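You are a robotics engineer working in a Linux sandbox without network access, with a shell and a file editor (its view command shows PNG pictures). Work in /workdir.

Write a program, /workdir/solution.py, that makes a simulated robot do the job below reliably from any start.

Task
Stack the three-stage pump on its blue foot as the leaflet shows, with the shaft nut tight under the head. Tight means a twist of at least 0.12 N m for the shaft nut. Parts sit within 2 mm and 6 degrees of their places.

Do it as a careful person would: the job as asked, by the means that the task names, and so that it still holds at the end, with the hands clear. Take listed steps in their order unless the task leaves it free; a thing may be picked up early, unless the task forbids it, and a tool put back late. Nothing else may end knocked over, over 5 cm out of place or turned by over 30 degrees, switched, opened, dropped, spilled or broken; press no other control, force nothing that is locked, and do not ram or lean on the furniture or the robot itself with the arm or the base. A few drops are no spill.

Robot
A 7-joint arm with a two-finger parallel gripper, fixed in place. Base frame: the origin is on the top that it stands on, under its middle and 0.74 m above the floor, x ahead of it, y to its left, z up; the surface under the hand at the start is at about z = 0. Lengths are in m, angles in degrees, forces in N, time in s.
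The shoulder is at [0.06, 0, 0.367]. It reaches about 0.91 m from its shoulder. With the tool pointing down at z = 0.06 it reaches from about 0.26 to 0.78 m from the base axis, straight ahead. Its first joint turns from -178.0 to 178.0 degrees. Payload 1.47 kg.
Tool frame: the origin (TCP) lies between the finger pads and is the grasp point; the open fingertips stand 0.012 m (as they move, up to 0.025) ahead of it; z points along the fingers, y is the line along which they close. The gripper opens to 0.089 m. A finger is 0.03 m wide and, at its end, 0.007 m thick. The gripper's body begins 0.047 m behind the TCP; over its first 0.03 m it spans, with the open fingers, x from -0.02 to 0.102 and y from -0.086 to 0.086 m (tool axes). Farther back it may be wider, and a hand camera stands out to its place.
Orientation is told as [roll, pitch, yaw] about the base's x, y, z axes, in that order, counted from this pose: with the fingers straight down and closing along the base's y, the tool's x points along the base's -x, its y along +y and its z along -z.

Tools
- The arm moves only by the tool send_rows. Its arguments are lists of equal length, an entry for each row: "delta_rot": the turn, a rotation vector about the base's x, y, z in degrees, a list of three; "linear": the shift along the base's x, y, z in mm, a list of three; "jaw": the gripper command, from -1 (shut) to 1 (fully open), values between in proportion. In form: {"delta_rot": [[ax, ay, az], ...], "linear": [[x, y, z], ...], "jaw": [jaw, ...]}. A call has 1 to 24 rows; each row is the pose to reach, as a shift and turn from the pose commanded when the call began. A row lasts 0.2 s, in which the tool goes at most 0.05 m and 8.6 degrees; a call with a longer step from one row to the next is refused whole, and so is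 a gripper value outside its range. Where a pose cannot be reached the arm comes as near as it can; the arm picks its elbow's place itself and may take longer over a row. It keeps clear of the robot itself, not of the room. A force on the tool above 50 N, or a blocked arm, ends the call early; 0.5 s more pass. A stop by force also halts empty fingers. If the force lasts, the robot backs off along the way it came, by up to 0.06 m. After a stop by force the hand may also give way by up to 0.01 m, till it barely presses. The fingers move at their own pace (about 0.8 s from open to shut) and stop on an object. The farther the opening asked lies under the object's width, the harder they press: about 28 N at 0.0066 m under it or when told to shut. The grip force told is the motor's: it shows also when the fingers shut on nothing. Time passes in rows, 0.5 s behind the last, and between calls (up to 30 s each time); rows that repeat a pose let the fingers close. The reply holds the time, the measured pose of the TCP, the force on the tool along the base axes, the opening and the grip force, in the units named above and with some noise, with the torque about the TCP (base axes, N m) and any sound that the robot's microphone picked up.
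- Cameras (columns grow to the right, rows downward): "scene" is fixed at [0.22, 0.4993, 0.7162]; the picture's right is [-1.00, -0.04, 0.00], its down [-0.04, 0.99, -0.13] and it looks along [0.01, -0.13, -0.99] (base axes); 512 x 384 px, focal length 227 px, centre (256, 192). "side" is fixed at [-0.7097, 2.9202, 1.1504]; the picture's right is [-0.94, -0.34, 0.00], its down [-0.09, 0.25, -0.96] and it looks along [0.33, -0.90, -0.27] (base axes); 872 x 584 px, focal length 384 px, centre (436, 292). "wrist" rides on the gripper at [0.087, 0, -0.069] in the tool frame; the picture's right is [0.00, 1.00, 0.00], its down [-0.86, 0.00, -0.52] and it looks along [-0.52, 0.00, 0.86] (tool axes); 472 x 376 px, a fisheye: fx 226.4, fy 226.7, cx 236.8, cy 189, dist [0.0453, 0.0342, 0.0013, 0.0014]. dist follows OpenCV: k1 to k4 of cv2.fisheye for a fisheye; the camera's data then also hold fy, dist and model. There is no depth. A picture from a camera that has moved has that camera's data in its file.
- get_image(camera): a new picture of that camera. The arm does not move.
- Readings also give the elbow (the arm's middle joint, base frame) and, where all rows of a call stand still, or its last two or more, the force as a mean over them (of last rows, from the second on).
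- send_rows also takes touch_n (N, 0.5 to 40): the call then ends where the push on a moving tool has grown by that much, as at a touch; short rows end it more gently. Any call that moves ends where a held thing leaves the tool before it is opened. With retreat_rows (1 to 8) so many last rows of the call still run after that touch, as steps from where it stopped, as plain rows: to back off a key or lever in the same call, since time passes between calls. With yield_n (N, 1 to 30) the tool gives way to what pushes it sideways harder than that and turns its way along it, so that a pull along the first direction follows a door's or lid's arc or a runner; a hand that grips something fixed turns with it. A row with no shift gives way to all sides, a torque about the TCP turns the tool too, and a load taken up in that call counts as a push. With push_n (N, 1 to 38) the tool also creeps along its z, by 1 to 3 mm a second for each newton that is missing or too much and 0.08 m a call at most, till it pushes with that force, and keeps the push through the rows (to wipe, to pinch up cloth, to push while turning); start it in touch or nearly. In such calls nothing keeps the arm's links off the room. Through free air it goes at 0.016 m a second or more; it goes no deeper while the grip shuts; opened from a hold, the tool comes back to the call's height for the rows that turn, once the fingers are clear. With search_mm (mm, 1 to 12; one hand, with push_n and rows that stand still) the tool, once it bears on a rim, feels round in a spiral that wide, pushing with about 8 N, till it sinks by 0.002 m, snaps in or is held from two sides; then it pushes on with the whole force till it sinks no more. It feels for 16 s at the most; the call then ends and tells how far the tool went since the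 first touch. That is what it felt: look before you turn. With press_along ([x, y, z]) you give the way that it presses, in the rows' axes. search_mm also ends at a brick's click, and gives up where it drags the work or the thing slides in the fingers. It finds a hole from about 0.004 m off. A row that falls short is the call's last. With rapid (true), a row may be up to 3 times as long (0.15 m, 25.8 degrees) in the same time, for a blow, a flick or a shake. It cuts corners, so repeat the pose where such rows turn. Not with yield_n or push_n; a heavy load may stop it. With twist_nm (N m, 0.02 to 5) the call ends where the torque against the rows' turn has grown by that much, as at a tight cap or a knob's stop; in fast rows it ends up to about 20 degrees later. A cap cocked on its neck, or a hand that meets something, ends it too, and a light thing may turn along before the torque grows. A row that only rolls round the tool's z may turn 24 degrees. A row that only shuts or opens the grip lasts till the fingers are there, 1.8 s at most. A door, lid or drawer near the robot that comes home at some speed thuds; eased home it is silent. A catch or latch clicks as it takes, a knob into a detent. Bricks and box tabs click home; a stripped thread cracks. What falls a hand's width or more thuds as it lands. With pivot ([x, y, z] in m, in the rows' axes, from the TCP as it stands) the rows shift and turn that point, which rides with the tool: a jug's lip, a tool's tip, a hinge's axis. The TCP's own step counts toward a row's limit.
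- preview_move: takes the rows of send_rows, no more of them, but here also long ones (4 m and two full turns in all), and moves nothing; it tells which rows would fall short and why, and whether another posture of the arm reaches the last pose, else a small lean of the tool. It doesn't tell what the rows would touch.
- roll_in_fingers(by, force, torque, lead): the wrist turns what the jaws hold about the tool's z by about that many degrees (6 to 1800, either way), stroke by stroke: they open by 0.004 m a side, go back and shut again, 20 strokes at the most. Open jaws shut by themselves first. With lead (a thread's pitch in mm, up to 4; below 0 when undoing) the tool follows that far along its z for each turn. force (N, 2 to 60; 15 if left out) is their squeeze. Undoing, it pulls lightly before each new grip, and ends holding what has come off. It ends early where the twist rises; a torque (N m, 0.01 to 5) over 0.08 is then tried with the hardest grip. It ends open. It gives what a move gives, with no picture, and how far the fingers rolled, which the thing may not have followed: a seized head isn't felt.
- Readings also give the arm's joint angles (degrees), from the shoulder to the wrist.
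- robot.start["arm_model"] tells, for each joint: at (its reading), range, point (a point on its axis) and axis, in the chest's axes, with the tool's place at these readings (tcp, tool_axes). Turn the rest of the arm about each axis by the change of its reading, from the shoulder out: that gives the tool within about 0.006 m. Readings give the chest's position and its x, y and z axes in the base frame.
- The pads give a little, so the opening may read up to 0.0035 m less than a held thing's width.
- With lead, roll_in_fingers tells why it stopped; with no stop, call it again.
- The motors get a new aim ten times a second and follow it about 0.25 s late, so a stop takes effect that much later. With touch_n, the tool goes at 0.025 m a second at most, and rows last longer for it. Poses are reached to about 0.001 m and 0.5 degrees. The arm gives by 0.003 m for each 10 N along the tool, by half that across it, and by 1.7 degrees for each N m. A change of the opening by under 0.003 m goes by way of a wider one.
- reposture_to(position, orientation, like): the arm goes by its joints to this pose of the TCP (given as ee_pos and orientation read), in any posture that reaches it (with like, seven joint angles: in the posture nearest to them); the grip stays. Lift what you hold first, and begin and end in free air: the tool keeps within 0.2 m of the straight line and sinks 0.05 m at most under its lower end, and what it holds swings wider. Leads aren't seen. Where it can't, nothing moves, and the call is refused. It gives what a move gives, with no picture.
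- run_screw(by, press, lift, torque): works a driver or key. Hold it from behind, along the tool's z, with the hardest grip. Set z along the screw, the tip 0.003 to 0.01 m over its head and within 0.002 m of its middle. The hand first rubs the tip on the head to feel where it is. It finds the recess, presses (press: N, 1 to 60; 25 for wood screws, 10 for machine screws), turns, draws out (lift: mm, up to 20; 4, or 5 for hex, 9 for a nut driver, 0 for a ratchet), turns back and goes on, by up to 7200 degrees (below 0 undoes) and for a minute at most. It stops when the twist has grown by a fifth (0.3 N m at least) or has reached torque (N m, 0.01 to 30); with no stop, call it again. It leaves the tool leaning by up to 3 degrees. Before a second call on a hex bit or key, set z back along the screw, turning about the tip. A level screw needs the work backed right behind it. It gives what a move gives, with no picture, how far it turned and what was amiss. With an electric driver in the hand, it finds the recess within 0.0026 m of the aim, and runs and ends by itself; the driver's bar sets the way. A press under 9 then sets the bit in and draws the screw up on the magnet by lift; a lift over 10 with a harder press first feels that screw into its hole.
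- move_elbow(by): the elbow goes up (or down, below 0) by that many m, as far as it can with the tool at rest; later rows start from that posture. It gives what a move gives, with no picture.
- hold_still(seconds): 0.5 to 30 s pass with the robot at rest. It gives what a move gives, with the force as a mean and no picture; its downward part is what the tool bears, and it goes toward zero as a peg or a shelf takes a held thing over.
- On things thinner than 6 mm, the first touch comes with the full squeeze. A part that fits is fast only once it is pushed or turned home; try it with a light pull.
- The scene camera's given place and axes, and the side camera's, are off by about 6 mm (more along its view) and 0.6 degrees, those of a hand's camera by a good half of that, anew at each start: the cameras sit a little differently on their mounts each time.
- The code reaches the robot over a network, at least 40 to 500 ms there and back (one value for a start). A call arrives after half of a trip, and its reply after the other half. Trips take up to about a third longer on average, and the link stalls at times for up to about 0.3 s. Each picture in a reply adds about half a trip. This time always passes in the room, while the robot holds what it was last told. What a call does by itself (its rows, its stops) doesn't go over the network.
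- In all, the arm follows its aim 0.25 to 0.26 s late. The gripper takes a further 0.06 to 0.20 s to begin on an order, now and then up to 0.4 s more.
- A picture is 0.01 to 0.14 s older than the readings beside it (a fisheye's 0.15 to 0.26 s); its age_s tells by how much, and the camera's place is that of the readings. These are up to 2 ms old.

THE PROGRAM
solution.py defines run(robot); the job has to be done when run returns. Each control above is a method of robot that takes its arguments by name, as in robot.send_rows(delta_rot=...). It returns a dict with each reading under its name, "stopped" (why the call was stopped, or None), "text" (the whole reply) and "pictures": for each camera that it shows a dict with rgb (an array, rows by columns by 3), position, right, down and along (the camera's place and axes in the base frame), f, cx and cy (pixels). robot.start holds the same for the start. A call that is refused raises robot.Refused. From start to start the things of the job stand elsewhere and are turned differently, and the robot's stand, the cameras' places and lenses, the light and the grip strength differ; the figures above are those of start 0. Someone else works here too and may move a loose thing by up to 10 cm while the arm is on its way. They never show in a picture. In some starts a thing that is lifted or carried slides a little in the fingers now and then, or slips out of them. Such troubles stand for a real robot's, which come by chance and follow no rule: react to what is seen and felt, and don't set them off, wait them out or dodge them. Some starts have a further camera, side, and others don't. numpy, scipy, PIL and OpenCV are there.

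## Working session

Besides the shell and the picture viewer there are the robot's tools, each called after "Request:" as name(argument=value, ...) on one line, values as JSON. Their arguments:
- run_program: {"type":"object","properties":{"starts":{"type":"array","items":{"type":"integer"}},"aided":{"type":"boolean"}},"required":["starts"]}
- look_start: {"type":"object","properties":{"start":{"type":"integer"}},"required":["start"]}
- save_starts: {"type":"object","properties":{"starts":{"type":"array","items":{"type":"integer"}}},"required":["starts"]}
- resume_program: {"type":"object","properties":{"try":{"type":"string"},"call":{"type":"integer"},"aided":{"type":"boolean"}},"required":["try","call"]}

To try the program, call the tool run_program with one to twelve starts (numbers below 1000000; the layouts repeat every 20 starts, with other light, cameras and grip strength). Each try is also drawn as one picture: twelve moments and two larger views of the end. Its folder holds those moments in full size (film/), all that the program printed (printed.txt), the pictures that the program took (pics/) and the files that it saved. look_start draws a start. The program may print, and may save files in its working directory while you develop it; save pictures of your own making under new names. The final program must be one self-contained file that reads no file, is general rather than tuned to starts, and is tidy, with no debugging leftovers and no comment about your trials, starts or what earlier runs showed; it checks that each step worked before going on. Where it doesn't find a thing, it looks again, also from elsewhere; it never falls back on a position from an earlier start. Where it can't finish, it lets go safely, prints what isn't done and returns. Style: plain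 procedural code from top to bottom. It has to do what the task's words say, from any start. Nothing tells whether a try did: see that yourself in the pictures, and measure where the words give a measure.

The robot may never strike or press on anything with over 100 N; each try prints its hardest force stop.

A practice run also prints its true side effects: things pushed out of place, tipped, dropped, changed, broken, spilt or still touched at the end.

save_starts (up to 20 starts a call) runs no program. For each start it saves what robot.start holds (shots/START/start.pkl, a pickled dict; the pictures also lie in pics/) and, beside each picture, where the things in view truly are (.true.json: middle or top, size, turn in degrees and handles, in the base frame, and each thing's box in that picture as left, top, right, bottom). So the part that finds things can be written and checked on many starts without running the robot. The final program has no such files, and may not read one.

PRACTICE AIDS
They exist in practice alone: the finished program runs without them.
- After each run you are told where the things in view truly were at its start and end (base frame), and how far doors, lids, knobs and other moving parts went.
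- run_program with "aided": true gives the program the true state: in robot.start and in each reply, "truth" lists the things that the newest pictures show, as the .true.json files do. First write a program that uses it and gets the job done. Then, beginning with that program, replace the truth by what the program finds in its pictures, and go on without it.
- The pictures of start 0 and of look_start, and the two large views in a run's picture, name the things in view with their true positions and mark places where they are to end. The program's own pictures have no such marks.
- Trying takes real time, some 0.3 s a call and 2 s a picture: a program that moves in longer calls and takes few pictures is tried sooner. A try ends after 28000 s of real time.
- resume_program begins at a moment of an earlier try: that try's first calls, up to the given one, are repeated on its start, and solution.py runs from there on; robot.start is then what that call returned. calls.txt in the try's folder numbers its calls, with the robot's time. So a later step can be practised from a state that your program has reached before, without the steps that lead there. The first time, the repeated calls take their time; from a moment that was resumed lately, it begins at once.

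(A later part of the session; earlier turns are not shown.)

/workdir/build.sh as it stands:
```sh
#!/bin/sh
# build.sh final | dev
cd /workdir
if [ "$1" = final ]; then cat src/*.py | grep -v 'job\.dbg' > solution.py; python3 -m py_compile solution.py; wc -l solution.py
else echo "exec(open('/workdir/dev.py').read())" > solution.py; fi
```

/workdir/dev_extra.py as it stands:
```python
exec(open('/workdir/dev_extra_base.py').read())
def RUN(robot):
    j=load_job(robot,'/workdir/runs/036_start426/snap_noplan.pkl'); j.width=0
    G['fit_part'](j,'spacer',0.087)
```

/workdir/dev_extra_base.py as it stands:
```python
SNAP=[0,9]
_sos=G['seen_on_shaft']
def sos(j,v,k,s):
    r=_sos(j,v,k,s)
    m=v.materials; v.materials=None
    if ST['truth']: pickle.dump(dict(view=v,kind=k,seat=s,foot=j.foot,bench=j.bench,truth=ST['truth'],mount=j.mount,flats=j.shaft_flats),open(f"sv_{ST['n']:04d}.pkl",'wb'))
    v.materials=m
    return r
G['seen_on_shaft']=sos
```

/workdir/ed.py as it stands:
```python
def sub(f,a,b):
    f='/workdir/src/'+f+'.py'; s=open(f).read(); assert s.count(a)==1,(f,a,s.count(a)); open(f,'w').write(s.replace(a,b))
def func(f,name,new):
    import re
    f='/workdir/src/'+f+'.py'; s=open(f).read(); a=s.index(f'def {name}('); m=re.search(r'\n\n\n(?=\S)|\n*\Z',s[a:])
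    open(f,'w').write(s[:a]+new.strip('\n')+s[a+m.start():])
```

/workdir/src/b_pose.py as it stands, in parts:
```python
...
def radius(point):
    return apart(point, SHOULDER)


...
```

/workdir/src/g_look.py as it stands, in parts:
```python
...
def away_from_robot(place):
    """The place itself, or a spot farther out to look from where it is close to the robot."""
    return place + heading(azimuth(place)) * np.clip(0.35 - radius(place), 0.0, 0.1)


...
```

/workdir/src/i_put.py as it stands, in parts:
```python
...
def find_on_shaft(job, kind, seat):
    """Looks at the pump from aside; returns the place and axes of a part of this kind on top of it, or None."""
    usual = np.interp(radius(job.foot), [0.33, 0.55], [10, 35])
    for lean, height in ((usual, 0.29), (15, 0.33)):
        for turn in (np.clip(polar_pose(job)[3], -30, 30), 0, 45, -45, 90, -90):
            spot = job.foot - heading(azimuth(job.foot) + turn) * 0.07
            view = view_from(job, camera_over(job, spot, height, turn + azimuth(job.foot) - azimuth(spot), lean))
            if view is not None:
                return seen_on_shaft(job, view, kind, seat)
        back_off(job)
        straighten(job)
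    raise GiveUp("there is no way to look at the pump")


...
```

```bash
cd /workdir && cp dev_extra_base.py dev_extra.py && cat > /tmp/e1.py <<'E'
from ed import *
sub('g_look',"np.clip(0.35 - radius(place), 0.0, 0.1)","np.clip(0.38 - radius(place), 0.0, 0.12)")
sub('i_put',"0, 45, -45, 90, -90):\n            spot","0, 45, -45, 65, -65, 90, -90):\n            spot")
E
PYTHONPATH=/workdir python3 /tmp/e1.py && ./build.sh dev && cat dev.py && cat anom.py
```

```text
# wraps the program's functions with logging; used only while developing
import glob,pickle,time,sys,numpy as np
src=''.join(open(f).read() for f in sorted(glob.glob('/workdir/src/*.py')))
open('all.py','w').write(src)
G={'__name__':'sol'}; exec(compile(src,'all.py','exec'),G)
LOG=open('log.txt','w')
def log(*a): print(' '.join(map(str,a)).replace('np.float64','').replace('the force on the tool changed by as much as was asked; the commanded pose now lies on the r','TOUCH').replace('stop stopped in ',''),file=LOG,flush=True)
def mm(v): return np.round(np.asarray(v,float)*1000,1).tolist()
NAME={'shaft spacer':'spacer','stage chamber':'chamber','stage impeller':'impeller','pump head':'head','shaft nut':'nut'}
ST=dict(n=0,truth=[],prev=0,job=None,pic=0,seen=set())
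class Proxy:
    def __init__(s,r): s._r=r; s.start=r.start; s.Refused=r.Refused
    def __getattr__(s,k):
        f=getattr(s._r,k)
        def g(**kw):
            ST['n']+=1; r=f(**kw)
            if 'elbow' in r and k!='get_image' and r['elbow'][2]<0.44 and abs(r['joint angles'][2])>30 and k!='hold_still': log(f"    #{ST['n']} LOWELBOW",k,r['elbow'],r['joint angles'])
            if k=='move_elbow': log(f"    #{ST['n']} elbow up",r['elbow'],r['joint angles'],r['stopped'])
            elif k=='get_image':
                ST['truth']=r.get('truth',[]); ST['pic']=ST['n']; stack_log()
            elif k=='preview_move':
                ST['prev']+=1
                if str(r.get('would fall short')).startswith('row'): log('      pv',r['would fall short'][:130])
            elif k=='send_rows':
                o=[x for x in r if x.startswith('out of') or 'sound' in x or 'heard' in x]
                if r['stopped'] or o: log(f"    #{ST['n']} stop",(r['stopped'] or '')[:110],[(x[:12],str(r[x])[:100]) for x in o],mm(r['ee_pos']),r['contact_force'],r['opening'])
            elif k!='hold_still': log(f"    #{ST['n']}",k,kw,{x:v for x,v in r.items() if x not in('text','truth','pictures','chest position','chest axes','elbow','joint angles','orientation','time_s','contact_force','mean force','moment','grasp_force')})
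            return r
        return g
def stack_log():
    j=ST['job']
    if j is None or j.overview==[]: return
    for t in ST['truth']:
        if t['name'] in NAME and np.hypot(*(np.array(t['centre'][:2])-j.foot[:2]))<0.03 and t['centre'][2]<0.148:
            e=(NAME[t['name']],tuple(t['centre']),t['tilt'])
            if e not in ST['seen']: ST['seen'].add(e); log('   STACK',e[0],mm(np.array(t['centre'])-j.foot),'tilt',t['tilt'],'yaw',t['yaw'])
def snap(j,name):
    r=j.robot; j.robot=None; ov=j.overview
    for v in ov: v.materials=None
    pickle.dump((j,ST['n']),open(f'snap_{name}.pkl','wb')); j.robot=r; log(f"SNAP {name} call {ST['n']}")
def true_near(kind,p):
    c=[t for t in ST['truth'] if NAME.get(t['name'])==kind]
    if not c: return ''
    t=min(c,key=lambda t:np.linalg.norm(np.array(t['centre'])-p)); return f"TRUE {mm(t['centre'])} yaw {t['yaw']} tilt {t['tilt']}"
def wrap(name,fmt):
    if name not in G: return
    f=G[name]
    def g(*a,**k):
        t=time.process_time(); r=f(*a,**k)
        try: log(f"#{ST['n']} t{a[0].reading['time_s']:.0f} {name} [{time.process_time()-t:.1f}s]",fmt(r,*a,**k))
        except Exception as e: log(name,'logerr',repr(e))
        return r
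    G[name]=g
things=lambda j:[(t.kind[:3],*np.round(t.place[:2],3).tolist(),round(float(t.support),1)) for t in j.things]
def heldstr(j,h):
    p,A=G['held_pose'](j,h); c=p+A[:,2]*G['HEIGHT'][h.kind]/2
    return f"off {mm(h.offset)} centre {mm(c)} tiltvec {np.round(np.degrees(A[:2,2]),1).tolist()} flats {np.degrees(np.arctan2(A[1,0],A[0,0]))%60:.1f} w {j.reading['opening']}",c
wrap('survey',lambda r,j:(mm(j.foot),np.round(j.leaflet[0],3).tolist()))
wrap('measure_foot',lambda r,j:(mm(j.foot),round(j.foot_turn,2),np.round(j.mount*[1e3,1e3,1e3,1,1,1],2).tolist(),np.round(j.dbg,2).tolist(),things(j)))
_ch=G['check_held']
def ch(j,h):
    c=heldstr(j,h)[1]; r=_ch(j,h); log('   reckoned',mm(c)); return r
G['check_held']=ch
wrap('look_again',lambda r,j,k:things(j))
wrap('plan_grip',lambda r,j,k:r[0] and (k,mm(r[0][0].place[:2]),'r',round(G['radius'](r[0][0].place),2),'turn',round(G['wrap'](r[0][1]-G['azimuth'](r[0][0].place))),r[0][2:],len(r[1])))
wrap('look_closer',lambda r,j,t:things(j))
wrap('inspect',lambda r,j,v,t,**k:(r,t.kind,np.round(j.dbg,2).tolist(),t.lying,mm(t.place[:2]),t.flats and round(t.flats%60,1),true_near(t.kind,t.place),j.reading['joint angles']))
wrap('pick',lambda r,j,k:r and heldstr(j,r)[0])
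wrap('check_held',lambda r,j,h:(r,np.round(j.dbg,2).tolist(),heldstr(j,h)[0],true_near(h.kind,heldstr(j,h)[1])))
wrap('plan_placing',lambda r,j,h,s:r[0] and (round(G['wrap'](r[0]-G['azimuth'](j.foot))),len(r[1])))
wrap('lower',lambda r,j,h,z,*a:(r,'for',mm(z),mm(G['held_pose'](j,h)[0]-j.foot)))
wrap('wriggle',lambda r,j,h:(mm(G['held_pose'](j,h)[0]-j.foot),j.reading['contact_force']))
wrap('settle',lambda r,j,p,A,**k:(mm(G['pose'](j)[0]-p),np.round(G['rotation_vector'](G['pose'](j)[1]@A.T),1).tolist()))
wrap('tighten',lambda r,j:(r,np.round(j.dbg,2).tolist()))
wrap('look_near',lambda r,j,k,p:[t for t in things(j) if t[0]==k[:3]]+[(t['centre'],t['tilt']) for t in ST['truth'] if NAME.get(t['name'])==k])
wrap('seen_on_shaft',lambda r,j,v,k,s:(r is not None,k,r is not None and bool(G['is_seated'](j,k,s,*r)),np.round(j.dbg[:2],2).tolist(),mm(j.dbg[2]-j.foot-[0,0,s]),round(j.dbg[3],1),[(mm(t['centre']-j.foot-[0,0,s+G['HEIGHT'][k]/2]),t['tilt'],t['yaw']) for t in ST['truth'] if NAME.get(t['name'])==k and np.linalg.norm(t['centre'][:2]-j.foot[:2])<0.07 and t['centre'][2]>s]))
wrap('low_route',lambda r,*a:r is not None)
_pg=G['plan_grip']
def pg(j,k):
    r=_pg(j,k)
    if r[0] is None and not ST.get('pg'): ST['pg']=1; snap(j,'noplan')
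    return r
G['plan_grip']=pg
for n in ('start_nut','regrip','put_on','screw_down','set_down','slide_on','back_off','fit_part'): wrap(n,lambda r,*a,**k:(bool(r),[x if isinstance(x,str) else round(x,3) for x in a[1:] if isinstance(x,(str,float))]))
_nj=G['new_job']
def nj(r): ST['job']=_nj(r); return ST['job']
G['new_job']=nj
SNAP=[]
_fp=G['fit_part']
def fp(j,kind,seat,*a,**k):
    i=G['STEPS'].index((kind,seat))
    if i in SNAP: snap(j,i)
    return _fp(j,kind,seat,*a,**k)
G['fit_part']=fp
def load_job(robot,path):
    j,n=pickle.load(open(path,'rb')); j.robot=Proxy(robot); j.reading=robot.start; ST['job']=j; ST['n']=n; return j
RUN=None
exec(open('/workdir/dev_extra.py').read())
def run(robot):
    (RUN(robot) if RUN else G['run'](Proxy(robot))); print('calls',ST['n'],'previews',ST['prev'])
import sys,re,glob
W=int(sys.argv[2]) if len(sys.argv)>2 else 150
MAX=int(sys.argv[3]) if len(sys.argv)>3 else 25
for d in sorted(glob.glob(f'runs/{sys.argv[1]}'),key=lambda s:int(s.split('start')[1])):
    L=open(d+'/log.txt').read().split('\n'); out=[]
    for l in L:
        l=re.sub(r' \[\d+\.\ds\]','',l).replace('the held thing left the tool; the commanded pose is now the measured one','LEFT').strip()
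        if 'LEFT' in l or 'thud' in l or 'crack' in l or re.search(r'(inspect|check_held|put_on|slide_on|screw_down|start_nut|tighten) \(False|seen_on_shaft \((False|True, .\w+., False)|regrip|look_near|look_closer|set_down|back_off|look_again|plan_\w+ None|logerr|NOTE|force above|blocked|LOWELBOW',l): out.append(l[:W])
    print('==',d,len(out),'|',[l.split("['")[1][:3] for l in L if 'fit_part' in l and "['" in l][-1:],open(d+'/printed.txt').read().strip().split('\n')[0][:80])
    for l in out[:MAX]: print('  ',l)
```

Request:
run_program(starts=[440,441,457,458,444,446,454,460,461,477,478,466], aided=true)

```text
start 440: the program ran to its end; ended at 1155 s after 577 calls; force stops 0; side effects: none; picture: runs/040_start440/film.png
truly, at the start (base frame, m): shaft spacer middle [0.441, 0.343, 0.008], turned -147.0 degrees; stage chamber middle [0.149, 0.392, 0.019], turned -137.0 degrees; stage impeller middle [0.484, 0.272, 0.008], turned 98.0 degrees; shaft spacer middle [0.348, 0.634, 0.008], turned 90.0 degrees; stage chamber middle [0.475, 0.578, 0.019], turned 128.0 degrees; stage impeller middle [0.278, -0.054, 0.008], turned -73.0 degrees; shaft spacer middle [0.404, 0.4, 0.008], turned 31.0 degrees; stage chamber middle [0.31, 0.408, 0.019], turned -153.0 degrees; stage impeller middle [0.457, 0.152, 0.008], turned -159.0 degrees; pump head middle [0.192, 0.127, 0.019], turned 67.0 degrees; shaft nut middle [0.362, -0.077, 0.008], turned -78.0 degrees
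truly, at the end (base frame, m): stage chamber middle [0.331, 0.264, 0.079], turned 160.0 degrees; stage impeller middle [0.33, 0.265, 0.047], turned 149.0 degrees; stage chamber middle [0.33, 0.265, 0.111], turned 62.0 degrees; stage impeller middle [0.33, 0.265, 0.111], turned -32.0 degrees; stage chamber middle [0.33, 0.265, 0.047], turned 164.0 degrees; stage impeller middle [0.33, 0.265, 0.079], turned -94.0 degrees; pump head middle [0.33, 0.264, 0.143], turned 10.0 degrees; shaft nut middle [0.33, 0.265, 0.126], turned 42.0 degrees; leaflet middle [0.648, 0.286, 0.133], turned -92.0 degrees
calls 577 previews 65

start 441: the program ran to its end; ended at 907 s after 495 calls; force stops 0; side effects: none; picture: runs/040_start441/film.png
truly, at the start (base frame, m): shaft spacer middle [0.311, -0.272, 0.008], turned -7.0 degrees; stage chamber middle [0.16, -0.548, 0.019], turned 90.0 degrees; stage impeller middle [0.381, -0.375, 0.008], turned 83.0 degrees; shaft spacer middle [0.301, -0.468, 0.008], turned -143.0 degrees; stage chamber middle [0.2, -0.759, 0.019], turned -98.0 degrees; stage impeller middle [0.156, -0.437, 0.008], turned -73.0 degrees; shaft spacer middle [0.362, -0.215, 0.008], turned 111.0 degrees; stage chamber middle [0.339, -0.626, 0.019], turned 106.0 degrees; stage impeller middle [0.331, 0.092, 0.008], turned -92.0 degrees; pump head middle [0.219, 0.03, 0.019], turned 82.0 degrees; shaft nut middle [0.358, -0.502, 0.008], turned -133.0 degrees
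truly, at the end (base frame, m): stage chamber middle [0.27, -0.365, 0.047], turned 107.0 degrees; stage impeller middle [0.27, -0.365, 0.079], turned 87.0 degrees; stage chamber middle [0.27, -0.365, 0.111], turned -80.0 degrees; stage chamber middle [0.271, -0.365, 0.079], turned 109.0 degrees; stage impeller middle [0.27, -0.365, 0.111], turned -91.0 degrees; pump head middle [0.271, -0.365, 0.143], turned 114.0 degrees; shaft nut middle [0.27, -0.365, 0.126], turned 173.0 degrees; leaflet middle [-0.045, -0.458, 0.133], turned 93.0 degrees
calls 495 previews 55

start 457: the program ran to its end; ended at 935 s after 582 calls; force stops 0; side effects: none; picture: runs/040_start457/film.png
truly, at the start (base frame, m): shaft spacer middle [0.303, -0.127, 0.008], turned -134.0 degrees; stage chamber middle [0.361, 0.113, 0.019], turned 14.0 degrees; stage impeller middle [0.597, -0.034, 0.008], turned 177.0 degrees; shaft spacer middle [0.37, -0.194, 0.008], turned 85.0 degrees; stage chamber middle [0.239, 0.322, 0.019], turned 114.0 degrees; stage impeller middle [0.225, -0.188, 0.008], turned -93.0 degrees; shaft spacer middle [0.267, 0.012, 0.008], turned -111.0 degrees; stage chamber middle [0.225, 0.167, 0.019], turned -45.0 degrees; stage impeller middle [0.707, -0.105, 0.008], turned 67.0 degrees; pump head middle [0.749, -0.265, 0.019], turned -52.0 degrees; shaft nut middle [0.531, -0.085, 0.008], turned -93.0 degrees
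truly, at the end (base frame, m): stage chamber middle [0.435, -0.039, 0.047], turned 0.0 degrees; stage chamber middle [0.435, -0.04, 0.079], turned 31.0 degrees; stage impeller middle [0.435, -0.039, 0.111], turned -167.0 degrees; stage chamber middle [0.435, -0.039, 0.111], turned -143.0 degrees; pump head middle [0.435, -0.039, 0.143], turned -84.0 degrees; shaft nut middle [0.435, -0.039, 0.126], turned -66.0 degrees
calls 582 previews 56

start 458: the program ran to its end; ended at 1027 s after 508 calls; force stops 0; side effects: none; picture: runs/040_start458/film.png
truly, at the start (base frame, m): shaft spacer middle [0.14, 0.226, 0.008], turned -153.0 degrees; stage chamber middle [0.268, 0.41, 0.019], turned 69.0 degrees; stage impeller middle [0.454, 0.37, 0.008], turned 109.0 degrees; shaft spacer middle [0.386, 0.098, 0.008], turned -70.0 degrees; stage chamber middle [0.074, 0.416, 0.019], turned 2.0 degrees; stage impeller middle [0.597, 0.357, 0.008], turned -33.0 degrees; shaft spacer middle [0.709, 0.381, 0.008], turned 71.0 degrees; stage chamber middle [-0.088, 0.367, 0.019], turned 135.0 degrees; stage impeller middle [0.556, 0.068, 0.008], turned -146.0 degrees; pump head middle [0.686, 0.111, 0.019], turned 116.0 degrees; shaft nut middle [0.491, 0.196, 0.008], turned 127.0 degrees
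truly, at the end (base frame, m): stage chamber middle [0.335, 0.28, 0.047], turned 37.0 degrees; stage chamber middle [0.335, 0.28, 0.079], turned -52.0 degrees; stage chamber middle [0.335, 0.28, 0.111], turned 83.0 degrees; stage impeller middle [0.335, 0.28, 0.111], turned -123.0 degrees; pump head middle [0.334, 0.28, 0.143], turned 180.0 degrees; shaft nut middle [0.335, 0.28, 0.126], turned 100.0 degrees; leaflet middle [0.342, 0.589, 0.133], turned 2.0 degrees
calls 508 previews 56

start 444: the program ran to its end; ended at 888 s after 515 calls; force stops 0; side effects: none; picture: runs/040_start444/film.png
truly, at the start (base frame, m): shaft spacer middle [0.64, 0.41, 0.008], turned -16.0 degrees; stage chamber middle [0.278, 0.351, 0.019], turned 156.0 degrees; stage impeller middle [0.616, 0.157, 0.008], turned -106.0 degrees; shaft spacer middle [0.179, 0.339, 0.008], turned -120.0 degrees; stage chamber middle [0.065, 0.414, 0.019], turned -17.0 degrees; stage impeller middle [0.547, 0.309, 0.008], turned -85.0 degrees; shaft spacer middle [0.595, 0.432, 0.008], turned -179.0 degrees; stage chamber middle [0.379, 0.114, 0.019], turned 50.0 degrees; stage impeller middle [0.667, 0.273, 0.008], turned -110.0 degrees; pump head middle [0.774, 0.441, 0.019], turned -86.0 degrees; shaft nut middle [0.477, 0.204, 0.008], turned 169.0 degrees
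truly, at the end (base frame, m): stage chamber middle [0.435, 0.33, 0.047], turned 138.0 degrees; stage chamber middle [0.435, 0.33, 0.111], turned -67.0 degrees; stage impeller middle [0.435, 0.33, 0.111], turned -120.0 degrees; stage chamber middle [0.435, 0.33, 0.079], turned 102.0 degrees; pump head middle [0.435, 0.33, 0.143], turned -78.0 degrees; shaft nut middle [0.435, 0.33, 0.126], turned 158.0 degrees; leaflet middle [0.487, 0.595, 0.133], turned 3.0 degrees
calls 515 previews 57

start 446: the program ran to its end; ended at 860 s after 495 calls; force stops 0; side effects: none; picture: runs/040_start446/film.png
truly, at the start (base frame, m): shaft spacer middle [0.447, 0.138, 0.008], turned 164.0 degrees; stage chamber middle [0.53, 0.085, 0.019], turned 140.0 degrees; stage impeller middle [0.48, -0.347, 0.008], turned -49.0 degrees; shaft spacer middle [0.418, 0.063, 0.008], turned -89.0 degrees; stage chamber middle [0.269, 0.126, 0.019], turned 120.0 degrees; stage impeller middle [0.755, -0.158, 0.008], turned 83.0 degrees; shaft spacer middle [0.653, -0.108, 0.008], turned 176.0 degrees; stage chamber middle [0.383, -0.224, 0.019], turned 108.0 degrees; stage impeller middle [0.579, -0.181, 0.008], turned -27.0 degrees; pump head middle [0.629, -0.3, 0.019], turned 145.0 degrees; shaft nut middle [0.322, 0.01, 0.008], turned 121.0 degrees; leaflet middle [0.692, 0.16, 0.133], turned -47.0 degrees
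truly, at the end (base frame, m): stage chamber middle [0.471, -0.075, 0.047], turned 120.0 degrees; stage chamber middle [0.47, -0.075, 0.111], turned 2.0 degrees; stage impeller middle [0.47, -0.074, 0.111], turned 71.0 degrees; stage chamber middle [0.471, -0.075, 0.079], turned 136.0 degrees; pump head middle [0.47, -0.075, 0.143], turned 162.0 degrees; shaft nut middle [0.47, -0.074, 0.126], turned 44.0 degrees
calls 495 previews 52

start 454: the program ran to its end; ended at 945 s after 499 calls; force stops 0; side effects: none; picture: runs/040_start454/film.png
truly, at the start (base frame, m): shaft spacer middle [0.193, -0.192, 0.008], turned -83.0 degrees; stage chamber middle [0.465, 0.018, 0.019], turned 75.0 degrees; stage impeller middle [0.606, -0.083, 0.008], turned -114.0 degrees; shaft spacer middle [0.347, -0.101, 0.008], turned 129.0 degrees; stage chamber middle [0.193, 0.103, 0.019], turned 162.0 degrees; stage impeller middle [0.765, -0.362, 0.008], turned -45.0 degrees; shaft spacer middle [0.306, -0.225, 0.008], turned -133.0 degrees; stage chamber middle [0.242, -0.046, 0.019], turned -15.0 degrees; stage impeller middle [0.747, -0.189, 0.008], turned 106.0 degrees; pump head middle [0.652, -0.435, 0.019], turned -13.0 degrees; shaft nut middle [0.553, -0.393, 0.008], turned 22.0 degrees; leaflet middle [0.651, 0.107, 0.133], turned -46.0 degrees
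truly, at the end (base frame, m): stage chamber middle [0.47, -0.145, 0.047], turned 54.0 degrees; stage chamber middle [0.47, -0.146, 0.111], turned 14.0 degrees; stage impeller middle [0.47, -0.145, 0.111], turned -46.0 degrees; stage chamber middle [0.47, -0.146, 0.079], turned 70.0 degrees; pump head middle [0.471, -0.145, 0.143], turned 5.0 degrees; shaft nut middle [0.47, -0.145, 0.126], turned 35.0 degrees; leaflet middle [0.651, 0.107, 0.133], turned -46.0 degrees
calls 499 previews 56

start 460: the program ran to its end; ended at 848 s after 491 calls; force stops 0; side effects: none; picture: runs/040_start460/film.png
truly, at the start (base frame, m): shaft spacer middle [0.441, 0.343, 0.008], turned -147.0 degrees; stage chamber middle [0.149, 0.392, 0.019], turned -137.0 degrees; stage impeller middle [0.484, 0.272, 0.008], turned 98.0 degrees; shaft spacer middle [0.348, 0.634, 0.008], turned 90.0 degrees; stage chamber middle [0.475, 0.578, 0.019], turned 128.0 degrees; stage impeller middle [0.278, -0.054, 0.008], turned -73.0 degrees; shaft spacer middle [0.404, 0.4, 0.008], turned 31.0 degrees; stage chamber middle [0.31, 0.408, 0.019], turned -153.0 degrees; stage impeller middle [0.457, 0.152, 0.008], turned -159.0 degrees; pump head middle [0.192, 0.127, 0.019], turned 67.0 degrees; shaft nut middle [0.362, -0.077, 0.008], turned -78.0 degrees; leaflet middle [0.648, 0.286, 0.133], turned -92.0 degrees
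truly, at the end (base frame, m): stage chamber middle [0.33, 0.264, 0.079], turned 164.0 degrees; stage impeller middle [0.33, 0.265, 0.047], turned 150.0 degrees; stage chamber middle [0.33, 0.265, 0.111], turned 91.0 degrees; stage impeller middle [0.33, 0.265, 0.111], turned 28.0 degrees; stage chamber middle [0.33, 0.265, 0.047], turned 162.0 degrees; pump head middle [0.329, 0.265, 0.143], turned 8.0 degrees; shaft nut middle [0.33, 0.265, 0.126], turned -81.0 degrees; leaflet middle [0.648, 0.286, 0.133], turned -92.0 degrees
calls 491 previews 52

start 461: the program ran to its end; ended at 1003 s after 544 calls; force stops 0; side effects: none; picture: runs/040_start461/film.png
truly, at the start (base frame, m): shaft spacer middle [0.311, -0.272, 0.008], turned -7.0 degrees; stage chamber middle [0.16, -0.548, 0.019], turned 90.0 degrees; stage impeller middle [0.381, -0.376, 0.008], turned 83.0 degrees; shaft spacer middle [0.3, -0.468, 0.008], turned -143.0 degrees; stage chamber middle [0.199, -0.759, 0.019], turned -98.0 degrees; stage impeller middle [0.156, -0.437, 0.008], turned -73.0 degrees; shaft spacer middle [0.362, -0.216, 0.008], turned 111.0 degrees; stage chamber middle [0.339, -0.626, 0.019], turned 106.0 degrees; stage impeller middle [0.331, 0.092, 0.008], turned -92.0 degrees; pump head middle [0.219, 0.03, 0.019], turned 82.0 degrees; shaft nut middle [0.358, -0.502, 0.008], turned -133.0 degrees
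truly, at the end (base frame, m): stage chamber middle [0.27, -0.365, 0.047], turned 95.0 degrees; stage impeller middle [0.27, -0.365, 0.079], turned 86.0 degrees; stage chamber middle [0.27, -0.366, 0.111], turned -79.0 degrees; stage chamber middle [0.27, -0.366, 0.079], turned 110.0 degrees; stage impeller middle [0.27, -0.365, 0.111], turned 145.0 degrees; pump head middle [0.27, -0.366, 0.143], turned -93.0 degrees; shaft nut middle [0.27, -0.365, 0.126], turned 175.0 degrees; leaflet middle [-0.045, -0.458, 0.133], turned 93.0 degrees
calls 544 previews 59

start 477: the program ran to its end; ended at 1069 s after 642 calls; force stops 0; side effects: none; picture: runs/040_start477/film.png
truly, at the start (base frame, m): shaft spacer middle [0.303, -0.127, 0.008], turned -134.0 degrees; stage chamber middle [0.361, 0.113, 0.019], turned 14.0 degrees; stage impeller middle [0.597, -0.034, 0.008], turned 177.0 degrees; shaft spacer middle [0.37, -0.194, 0.008], turned 85.0 degrees; stage chamber middle [0.239, 0.322, 0.019], turned 114.0 degrees; stage impeller middle [0.225, -0.188, 0.008], turned -93.0 degrees; shaft spacer middle [0.267, 0.012, 0.008], turned -111.0 degrees; stage chamber middle [0.225, 0.167, 0.019], turned -45.0 degrees; stage impeller middle [0.707, -0.105, 0.008], turned 67.0 degrees; pump head middle [0.749, -0.265, 0.019], turned -52.0 degrees; shaft nut middle [0.531, -0.085, 0.008], turned -93.0 degrees; leaflet middle [0.682, 0.16, 0.133], turned -44.0 degrees
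truly, at the end (base frame, m): stage chamber middle [0.435, -0.039, 0.047], turned -6.0 degrees; stage chamber middle [0.435, -0.039, 0.079], turned 17.0 degrees; stage impeller middle [0.435, -0.039, 0.111], turned -167.0 degrees; stage chamber middle [0.435, -0.039, 0.111], turned -140.0 degrees; pump head middle [0.436, -0.04, 0.143], turned -80.0 degrees; shaft nut middle [0.435, -0.039, 0.126], turned -70.0 degrees
calls 642 previews 63

start 478: the program ran to its end; ended at 989 s after 502 calls; force stops 0; side effects: none; picture: runs/040_start478/film.png
truly, at the start (base frame, m): shaft spacer middle [0.14, 0.226, 0.008], turned -153.0 degrees; stage chamber middle [0.268, 0.41, 0.019], turned 69.0 degrees; stage impeller middle [0.454, 0.37, 0.008], turned 109.0 degrees; shaft spacer middle [0.386, 0.098, 0.008], turned -70.0 degrees; stage chamber middle [0.074, 0.416, 0.019], turned 2.0 degrees; stage impeller middle [0.597, 0.357, 0.008], turned -33.0 degrees; shaft spacer middle [0.709, 0.381, 0.008], turned 71.0 degrees; stage chamber middle [-0.088, 0.367, 0.019], turned 135.0 degrees; stage impeller middle [0.556, 0.068, 0.008], turned -146.0 degrees; pump head middle [0.686, 0.111, 0.019], turned 116.0 degrees; leaflet middle [0.342, 0.589, 0.133], turned 2.0 degrees
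truly, at the end (base frame, m): stage chamber middle [0.335, 0.28, 0.047], turned 35.0 degrees; stage chamber middle [0.335, 0.28, 0.079], turned -54.0 degrees; stage chamber middle [0.335, 0.28, 0.111], turned 85.0 degrees; stage impeller middle [0.335, 0.28, 0.111], turned -122.0 degrees; pump head middle [0.336, 0.28, 0.143], turned 173.0 degrees; shaft nut middle [0.335, 0.28, 0.126], turned 102.0 degrees; leaflet middle [0.342, 0.589, 0.133], turned 2.0 degrees
calls 502 previews 56

start 466: the program ran to its end; ended at 879 s after 534 calls; force stops 0; side effects: none; picture: runs/040_start466/film.png
truly, at the start (base frame, m): shaft spacer middle [0.447, 0.138, 0.008], turned 164.0 degrees; stage chamber middle [0.53, 0.085, 0.019], turned 141.0 degrees; stage impeller middle [0.48, -0.347, 0.008], turned -49.0 degrees; shaft spacer middle [0.418, 0.063, 0.008], turned -89.0 degrees; stage chamber middle [0.269, 0.126, 0.019], turned 120.0 degrees; stage impeller middle [0.755, -0.158, 0.008], turned 83.0 degrees; shaft spacer middle [0.653, -0.108, 0.008], turned 176.0 degrees; stage chamber middle [0.383, -0.224, 0.019], turned 108.0 degrees; stage impeller middle [0.579, -0.181, 0.008], turned -27.0 degrees; pump head middle [0.629, -0.299, 0.019], turned 145.0 degrees; shaft nut middle [0.322, 0.01, 0.008], turned 121.0 degrees
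truly, at the end (base frame, m): stage chamber middle [0.47, -0.074, 0.047], turned 120.0 degrees; stage chamber middle [0.47, -0.075, 0.111], turned 3.0 degrees; stage impeller middle [0.47, -0.074, 0.111], turned 73.0 degrees; stage chamber middle [0.47, -0.075, 0.079], turned 135.0 degrees; pump head middle [0.471, -0.075, 0.143], turned 160.0 degrees; shaft nut middle [0.47, -0.074, 0.126], turned 44.0 degrees
calls 534 previews 56
```

```bash
cd /workdir && python3 anom.py '040_start*' 170 14; grep -h tighten runs/040_start*/log.txt | cut -c1-140
```

```text
== runs/040_start440 12 | ['hea'] calls 577 previews 65
   #305 row 9: LEFT [] [376.2, 429.1, 113.7] [2.5, -0.3, 0.2] 0.0
   #305 t559 put_on (False, [0.092])
   #311 t568 look_near [('cha', 0.452, 0.528, 1.0), ([0.331, 0.266, 0.079], 0), ([0.447, 0.524, 0.019], 0), ([0.33, 0.265, 0.047], 0)]
   #356 row 9: LEFT [] [317.7, 102.6, 92.0] [0.3, -0.4, -0.4] 0.0
   #356 t652 put_on (False, [0.103])
   #362 t663 look_near [('imp', 0.325, 0.096, 1.0), ([0.33, 0.265, 0.047], 0), ([0.324, 0.095, 0.008], 0), ([0.33, 0.265, 0.079], 0)]
   #411 row 11: LEFT [] [342.7, 163.0, 95.2] [1.8, 0.9, 2.0] 0.0
   #411 t746 put_on (False, [0.119])
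   #417 t754 look_near [('nut', 0.373, 0.041, 1.0), ([0.371, 0.042, 0.008], 0)]
   #432 t776 put_on (False, [0.119])
   #438 t784 look_near [('nut', 0.363, 0.083, 1.0), ([0.363, 0.083, 0.009], 90)]
   #458 t825 set_down (True, [])
== runs/040_start441 1 | ['hea'] calls 495 previews 55
   #292 t480 inspect (False, 'chamber', [0.21], None, [175.6, -776.4], None, 'TRUE [200.0, -759.0, 19.0] yaw -98.0 tilt 0', [-72.2, 63.1, -6.2, 77.3, 15.6, 0.0, -7.1])
== runs/040_start444 7 | ['hea'] calls 515 previews 57
   #89 t132 inspect (False, 'chamber', [0.11], None, [272.0, 351.1], None, 'TRUE [299.0, 401.0, 19.0] yaw 155.0 tilt 0', [34.3, 39.4, 37.9, 160.4, 25.2, -59.3, -23.8])
   #280 row 7: LEFT [] [328.2, 327.3, 174.8] [-0.7, 0.8, -0.2] 0.0
   #280 t418 put_on (False, [0.087])
   #286 t425 look_near [('spa', 0.303, 0.285, 1.0), ([0.303, 0.284, 0.011], 90)]
   #306 LOWELBOW send_rows [0.0146, 0.2876, 0.4243] [105.4, 71.2, -40.8, 76.9, -149.1, -60.5, 122.9]
   #307 LOWELBOW send_rows [0.0146, 0.2876, 0.4243] [105.5, 71.2, -40.8, 76.9, -149.1, -60.5, 123.0]
   #308 t466 set_down (True, [])
== runs/040_start446 0 | ['hea'] calls 495 previews 52
== runs/040_start454 9 | ['hea'] calls 499 previews 56
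   #271 t458 inspect (False, 'spacer', [0.08, 0.15], None, [193.4, -191.3], None, 'TRUE [264.0, -233.0, 8.0] yaw -68.0 tilt 0', [22.6, -32.0, -118.4, 162.6, 5.8, 27.9, -133.
   #466 LOWELBOW send_rows [0.3133, -0.1403, 0.4312] [-22.2, 70.0, -41.2, 62.9, -99.2, -30.4, 125.9]
   #469 LOWELBOW send_rows [0.3143, -0.1359, 0.4346] [-21.1, 69.4, -41.2, 64.4, -98.9, -29.1, 125.7]
   #470 LOWELBOW send_rows [0.3178, -0.1362, 0.4328] [-21.4, 69.2, -40.7, 64.5, -98.4, -29.2, 125.1]
   #471 LOWELBOW send_rows [0.3128, -0.1512, 0.4095] [-25.1, 72.7, -33.4, 65.6, -90.2, -23.5, 112.3]
   #472 LOWELBOW send_rows [0.3167, -0.1486, 0.4092] [-25.3, 73.1, -33.2, 65.4, -89.9, -23.3, 112.0]
   #473 LOWELBOW send_rows [0.3119, -0.1522, 0.4019] [-24.1, 74.9, -36.6, 61.7, -94.3, -25.3, 119.7]
   #474 LOWELBOW send_rows [0.3156, -0.1484, 0.4019] [-24.0, 74.9, -36.6, 61.8, -94.4, -25.2, 119.8]
   #475 LOWELBOW send_rows [0.3141, -0.1381, 0.4319] [-21.7, 69.7, -40.3, 64.7, -97.3, -28.7, 123.9]
== runs/040_start457 2 | ['hea'] calls 582 previews 56
   #133 t194 inspect (False, 'impeller', [0.08], None, [592.2, -32.7], None, 'TRUE [565.0, 41.0, 8.0] yaw 176.0 tilt 0', [-8.1, 32.3, 4.7, 122.8, -142.2, 18.1, 153.4])
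   #141 t201 look_near [('imp', 0.707, -0.105, 10.4), ('imp', 0.226, -0.187, 6.6), ('imp', 0.567, 0.04, 1.0), ([0.565, 0.041, 0.008], 0), ([0.225, -0.188, 0.008], 0), ([0.70
== runs/040_start458 1 | ['hea'] calls 508 previews 56
   #188 t353 inspect (False, 'chamber', [0.24], None, [50.0, 425.7], None, 'TRUE [74.0, 416.0, 19.0] yaw 2.0 tilt 0', [53.1, 21.0, 39.4, 146.2, -157.8, 25.4, 150.4])
== runs/040_start460 0 | ['hea'] calls 491 previews 52
== runs/040_start461 8 | ['hea'] calls 544 previews 59
   #116 t184 slide_on (False, [0.028, (-60.113)])
   #117 t189 plan_placing None
   #117 t189 put_on (False, [0.028])
   #122 t200 set_down (True, [])
   #325 t544 inspect (False, 'chamber', [0.24], None, [175.6, -776.5], None, 'TRUE [199.0, -759.0, 19.0] yaw -98.0 tilt 0', [-72.1, 63.3, -6.5, 77.0, 14.3, 0.4, -5.7])
   #375 row 4: LEFT [] [411.1, 131.1, 183.2] [-0.3, -0.1, 0.5] 0.0
   #375 t622 put_on (False, [0.103])
   #383 t632 look_near [('imp', 0.353, 0.101, 1.0), ([0.27, -0.365, 0.079], 0), ([0.27, -0.365, 0.047], 0), ([0.352, 0.101, 0.008], 0)]
== runs/040_start466 3 | ['hea'] calls 534 previews 56
   #129 t183 inspect (False, 'impeller', [0.06], None, [578.1, -181.4], None, 'TRUE [524.0, -258.0, 8.0] yaw -32.0 tilt 0', [-20.6, 40.8, 1.1, 136.1, 0.0, -37.0, -0.7])
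   #280 t413 put_on (False, [0.087])
   #286 t419 look_near [('spa', 0.641, -0.105, 1.0), ([0.643, -0.104, 0.008], 0)]
== runs/040_start477 12 | ['hea'] calls 642 previews 63
   #106 row 1: LEFT [] [394.8, 127.5, 162.0] [0.1, 0.4, 1.4] 0.0
   #106 t161 put_on (False, [0.028])
   #116 t172 look_near [('cha', 0.22, 0.167, 7.9), ('cha', 0.235, 0.328, 5.9), ('cha', 0.368, 0.088, 1.0), ([0.374, 0.086, 0.019], 0), ([0.239, 0.322, 0.019], 0), ([0.225, 0
   #213 t333 slide_on (False, [0.055, (39.191)])
   #316 t482 seen_on_shaft (True, 'impeller', False, [0.61, 1.0], [-0.0, 0.0, 6.7], (1.5), [([-0.2, -0.8, -0.0], 0, 15.0)])
   #330 t504 regrip (True, ['impeller'])
   #331 t505 put_on (False, [0.071])
   #395 t604 put_on (False, [0.092])
   #401 t615 look_near [('cha', 0.221, 0.157, 1.0), ([0.435, -0.039, 0.047], 0), ([0.435, -0.039, 0.079], 0), ([0.221, 0.165, 0.019], 0)]
   #594 row 8: LEFT [] [611.1, -171.0, 100.0] [-1.2, -2.2, 0.2] 0.0001
   #594 t1006 put_on (False, [0.124])
   #600 t1013 look_near [('hea', 0.721, -0.245, 3.0), ([0.724, -0.247, 0.019], 0)]
== runs/040_start478 2 | ['hea'] calls 502 previews 56
   #465 t935 inspect (False, 'head', [0.05], None, [686.5, 111.2], None, 'TRUE [625.0, 110.0, 19.0] yaw 118.0 tilt 0', [39.1, 48.1, -32.3, 118.1, -17.2, -19.2, 47.1])
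   #469 t939 look_near [('hea', 0.626, 0.109, 1.0), ([0.625, 0.11, 0.019], 0)]
#534 t1088 tighten [0.1s] ((0.158), [0.12, 0.15, 0.16, 18.7])
#441 t831 tighten [0.1s] ((0.16499999999999998), [0.16, 0.16, 0.16, 18.9])
#476 t832 tighten [0.1s] ((0.15999999999999998), [0.13, 0.16, 0.15, 18.8])
#450 t801 tighten [0.1s] ((0.16899999999999998), [0.15, 0.16, 0.17, 18.5])
#458 t884 tighten [0.1s] ((0.16399999999999998), [0.16, 0.15, 0.15, 19.0])
#532 t869 tighten [0.2s] ((0.127), [0.1, 0.1, 0.12, 0.13, 0.11, 0.11, 19.1])
#463 t959 tighten [0.2s] ((0.148), [0.14, 0.14, 0.15, 18.8])
#446 t792 tighten [0.1s] ((0.16999999999999998), [0.15, 0.14, 0.17, 18.9])
#496 t930 tighten [0.1s] ((0.177), [0.12, 0.16, 0.18, 18.6])
#489 t822 tighten [0.1s] ((0.173), [0.17, 0.16, 0.15, 18.9])
#572 t978 tighten [0.2s] ((0.15000000000000002), [0.14, 0.15, 0.14, 18.8])
#440 t894 tighten [0.1s] ((0.16), [0.14, 0.15, 0.16, 18.5])
```

```bash
cd /workdir && cat sec.sh; grep -n -B8 -A4 'tighten' runs/040_start457/log.txt | cut -c1-330; echo; . ./sec.sh; sec 040_start477 300 345 260; echo; sec 040_start461 104 124 230
```

```text
sec () 
{ 
    awk -v a=$2 -v b=$3 '{ if (match($0,/#[0-9]+/)) n=substr($0,RSTART+1,RLENGTH-1)+0; if (n>=a && n<=b) print }' runs/$1/log.txt | sed 's/ \[[0-9.]*s\]//' | cut -c1-${4:-170}
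}
229-#438 t619 settle [0.0s] ([-0.2, 1.0, -0.7], [-0.3, 0.0, 0.1])
230-    #439 row 11: TOUCH [] [435.7, -38.8, 156.3] [1.0, 0.0, 0.4] 0.0165
231-#439 t622 lower [0.0s] (False, 'for', 124.0, [0.3, 0.3, 128.0])
232-#439 t622 start_nut [0.0s] (True, [(-5.939)])
233-    #440 roll_in_fingers {'by': 720, 'lead': 1.5, 'torque': 0.2} {'stopped': None, 'ee_pos': [0.4353, -0.0384, 0.1529], 'opening': 0.0263, 'fingers rolled': 720.0, 'strokes': 6}
234-    #441 roll_in_fingers {'by': 720, 'lead': 1.5, 'torque': 0.2} {'stopped': None, 'ee_pos': [0.4346, -0.0387, 0.1499], 'opening': 0.0263, 'fingers rolled': 720.0, 'strokes': 6}
235-    #442 roll_in_fingers {'by': 720, 'lead': 1.5, 'torque': 0.2} {'stopped': None, 'ee_pos': [0.4352, -0.0386, 0.1454], 'opening': 0.0263, 'fingers rolled': 720.0, 'strokes': 6}
236-    #443 roll_in_fingers {'by': 720, 'lead': 1.5, 'torque': 0.2} {'stopped': 'the twist at the wrist rose to the torque asked for', 'ee_pos': [0.4352, -0.0389, 0.1453], 'opening': 0.0263, 'fingers rolled': 2.0, 'strokes': 2}
237:#532 t869 tighten [0.2s] ((0.127), [0.1, 0.1, 0.12, 0.13, 0.11, 0.11, 19.1])
238-#532 t869 screw_down [0.3s] (True, [0.119])
239-#532 t869 put_on [0.4s] (True, [0.119])
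240-   STACK impeller [-0.3, 0.0, 47.0] tilt 0 yaw 133.0
241-   STACK nut [-0.3, 0.0, 126.0] tilt 0 yaw -66.0

#301 t457 settle ([0.1, -0.2, 0.1], [-0.3, -0.0, 0.1])
#302 t461 lower (True, 'for', 108.0, [-0.7, 0.2, 108.4])
#303 t463 lower (True, 'for', 80.0, [-0.7, -0.2, 78.7])
    #304 row 9: TOUCHo [] [432.2, -32.7, 109.1] [-0.9, 0.6, -0.7] 0.022
#304 t466 lower (False, 'for', 68.0, [-0.5, -0.3, 71.6])
#304 t466 slide_on (True, [0.071, (-60.723)])
#305 t467 put_on (True, [0.071])
   STACK impeller [-0.2, -0.8, 79.0] tilt 0 yaw 15.0
#316 t482 seen_on_shaft (True, 'impeller', False, [0.61, 1.0], [-0.0, 0.0, 6.7], (1.5), [([-0.2, -0.8, -0.0], 0, 15.0)])
    #321 reposture_to {'position': [0.470972997763826, -0.18330628769634244, 0.42], 'orientation': [0.0, 0.0, 155.96169471568732], 'like': [-24.038305284312674, -5, 0, 110, 0, 75, 0]} {'stopped': None, 'ee_pos': [0.4711, -0.1839, 0.4198], 'opening': 0.034}
#321 t491 low_route False
#322 t491 plan_placing (-39, 9)
#328 t498 settle ([1.1, 0.6, 0.4], [0.3, 0.2, -0.0])
#329 t502 lower (True, 'for', 77.7, [1.4, 1.5, 76.3])
#330 t504 regrip (True, ['impeller'])
    #331 row 2: TOUCHo [] [428.7, -32.5, 116.9] [-5.3, 0.8, 5.7] 0.0141
#331 t505 put_on (False, [0.071])
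    #338 elbow up [0.2434, -0.0073, 0.6015] [-168.9, -31.4, 128.1, 116.3, -114.7, -45.1, 86.6] None
    #340 elbow up [0.2998, -0.0206, 0.5385] [-174.4, -49.0, 119.4, 98.1, -116.7, -68.9, 63.7] None
#344 t524 seen_on_shaft (True, 'impeller', True, [0.59, 1.0], [0.0, 0.1, 5.3], (2.1), [([-0.2, -0.8, -0.0], 0, 15.0)])
#344 t524 fit_part (False, ['impeller', 0.071])

#106 t164 settle ([-0.2, -0.2, 1.1], [0.2, -0.0, 0.1])
#107 t170 lower (True, 'for', 37.0, [0.2, -1.1, 36.3])
#110 t172 settle ([0.7, 0.2, -0.2], [-0.2, -0.2, -0.2])
    #111 row 7: TOUCHo [] [303.2, -338.6, 79.6] [1.4, -1.4, -0.5] 0.0058
#111 t175 lower (False, 'for', 25.0, [0.6, -0.3, 33.9])
#112 t180 wriggle ([0.5, -0.8, 31.7], [2.7, -1.5, 0.9])
   STACK chamber [-1.6, -0.3, 50.0] tilt 5 yaw 107.0
   reckoned [270.1, -365.3, 50.7]
#114 t181 check_held (True, 0.83, 'off [-26.1, 45.2, 36.9] centre [267.3, -364.6, 50.7] tiltvec [1.9, 0.5] flats 19.7 w 0.0058', 'TRUE [268.0, -365.0, 50.0] yaw 107.0 tilt 5')
#116 t184 settle ([-2.6, -0.1, -0.7], [-0.1, 0.3, -0.5])
#116 t184 slide_on (False, [0.028, (-60.113)])
#117 t189 plan_placing None
#117 t189 put_on (False, [0.028])
    #120 row 19: TOUCH [] [512.1, -264.2, 51.2] [-0.7, 0.6, -0.1] 0.0053
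#120 t197 lower (False, 'for', -6.0, [216.9, 65.5, 4.3])
#122 t200 set_down (True, [])
#123 t200 plan_grip ('chamber', [486.0, -298.3], 'r', (0.52), 'turn', 0, (40, -1), 2)
```

```bash
cd /workdir && cat src/c_hand.py; sed -n 1,75p src/e_find.py
```

```text
# ---------------------------------------------------------------- the shape of the hand

def tip_ahead(opening):
    """How far the fingertips stand ahead of the TCP."""
    return np.sqrt(0.055 ** 2 - (opening / 2 - 0.009) ** 2) - 0.03004


def finger_balls(opening):
    """The fingers and their links as balls [x, y, z, radius] in tool axes."""
    tip, pad = tip_ahead(opening), opening / 2
    balls = [(x, pad + 0.0035, tip - back, 0.004) for x in (-0.011, 0, 0.011) for back in (0.004, 0.011)]
    balls += [(x, pad + 0.007, tip - back, 0.0075) for x in (-0.008, 0.008) for back in (0.02, 0.03, 0.04)]
    balls += [(0, pad + 0.018, tip - 0.052, 0.017), (0, pad * 0.8 + 0.036, -0.052, 0.015),
              (0, pad * 0.4 + 0.038, -0.07, 0.015)]
    balls = np.array(balls)
    return np.vstack([balls, balls * [1, -1, 1, 1]])


def hand_balls(opening):
    body = [(0, y, -0.067, 0.022) for y in (-0.03, -0.01, 0.01, 0.03)]
    body += [(0, y, z, r) for y in (-0.022, 0.022) for z, r in ((-0.095, 0.031), (-0.125, 0.036))]
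    wrist = [(0, 0, z, 0.046) for z in (-0.155, -0.19, -0.225, -0.26)]
    plug = [(-0.042, 0, z, 0.024) for z in (-0.096, -0.115)]
    camera = [(0.093, 0, -0.08, 0.023), (0.072, 0, -0.098, 0.014), (0.052, 0, -0.113, 0.014)]
    return np.vstack([finger_balls(opening), body, wrist, plug, camera])


def placed(balls, position, axes):
    """Balls given in tool axes, in the base frame; the pose may be a stack of poses."""
    centres = np.asarray(position)[..., None, :] + balls[:, :3] @ np.swapaxes(axes, -1, -2)
    return np.concatenate([centres, np.broadcast_to(balls[:, 3:], centres.shape[:-1] + (1,))], -1).reshape(-1, 4)


# ---------------------------------------------------------------- finding things on the bench

# Seen from above: the height of the thing's middle, then (material, inner radius, outer radius, share expected).
LOOKS = {
    "foot": (0.025, [("blue", 0.012, 0.04, 0.9), ("grey", 0.056, 0.064, 0.7), ("bench", 0.095, 0.11, 0.6)]),
    "head": (0.014, [("blue", 0.018, 0.041, 0.9), ("bench", 0.052, 0.062, 0.7)]),
    "chamber": (0.019, [("grey", 0.024, 0.043, 0.8), ("bench", 0.058, 0.068, 0.7)]),
    "impeller": (0.007, [("brass", 0.012, 0.033, 0.9), ("bench", 0.04, 0.05, 0.7)]),
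    "spacer": (0.008, [("black", 0.004, 0.011, 0.62), ("bench", 0.018, 0.025, 0.7)]),
    "nut": (0.01, [("steel", 0.003, 0.009, 0.5), ("bench", 0.016, 0.023, 0.75)]),
}
RADIUS = dict(foot=0.066, head=0.0455, chamber=0.0455, impeller=0.036, spacer=0.0105, nut=0.01)
HEIGHT = dict(head=0.038, chamber=0.038, impeller=0.016, spacer=0.016, nut=0.015)
LYING_MIDDLE = dict(spacer=0.0104, nut=0.0085)
SPIGOTED = ("chamber", "head")
SHAFT_TOP = 0.132
CARRY_OVER = SHAFT_TOP + 0.014
THREAD_PITCH = 1.5
TIGHT = 0.12
NUT_SPREAD = 0.00014  # how far the tight nut forces the fingers apart for each degree that they turn


def loose_part(kind, place, support=9.0, doubt=0.004):
    """A part with the middle of its footprint, how much evidence there is for it and how far off it may be."""
    return SimpleNamespace(kind=kind, place=place, flats=None, lying=None, support=support, doubt=doubt)


def open_pixels(job, view):
    """The pixels hidden neither by the hand nor by the pump."""
    balls = [[*job.foot[:2], z, 0.009] for z in np.arange(0.03, SHAFT_TOP, 0.005)]
    balls += [[*job.foot[:2], z, 0.045] for z in np.arange(0.02, job.stack_top, 0.01)]
    return without_balls(view, view.free, np.array(balls))


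def things_in_view(job, view, kinds):
    """What one picture shows standing on the bench."""
    height = view.position[2]
    pitch = height / 190
    grid = flat_grid(at_height(view.position, 0.012), 1.3 * height, pitch)
    uv = project(view, grid)
    free = pixels_at(open_pixels(job, view), uv)
    found = []
    for kind in kinds:
        z, bands = LOOKS[kind]
        score = fit = 1.0
        for material, inner, outer, expected in bands:
            kernel = band_kernel(inner, outer, pitch)
            share = cv2.filter2D(pixels_at(materials(job, view)[material], uv) * free, -1, kernel)
            share /= np.maximum(cv2.filter2D(free, -1, kernel), 0.6)
            score, fit = score * np.minimum(share / expected, 1.0), fit * share
        peaks = (fit == maximum_filter(fit, int(2 * RADIUS[kind] / pitch))) & (score > 0.88)
        for index in map(tuple, np.argwhere(peaks)):
            sight = grid[index] - view.position
            place = at_height(view.position + sight * (z - height) / sight[2], 0.0)
            if radius(place) < 0.95:
                found.append(loose_part(kind, place, support=score[index] ** 8 * share[index] ** 4,
                                        doubt=0.015 * np.linalg.norm(sight) / fit[index]))
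    return found


def shows_bare_bench(job, view, thing):
    """Whether the picture shows clearly that the thing is not at its place."""
    z, ((material, inner, outer, expected), *_) = LOOKS[thing.kind]
    sight = thing.place - view.position
    if np.linalg.norm(sight) > min(0.7, 1.6 * view.position[2]):
        return False
    slack = min(thing.doubt, 0.012) if RADIUS[thing.kind] < 0.02 else 0.0
    centres = flat_grid(at_height(thing.place, z), slack, 0.003).reshape(-1, 1, 3)
    band = centres + heading(np.arange(0, 360, 15)) * np.resize([0.75 * inner + 0.25 * outer, 0.75 * outer], (24, 1))
    if sample(view, open_pixels(job, view), band).mean() < 0.9:
        return False
    shown = materials(job, view)
    return (sample(view, shown[material], band).mean(-1).max() < 0.4 * expected
            and sample(view, shown["bench"], band).mean() > 0.4)
```

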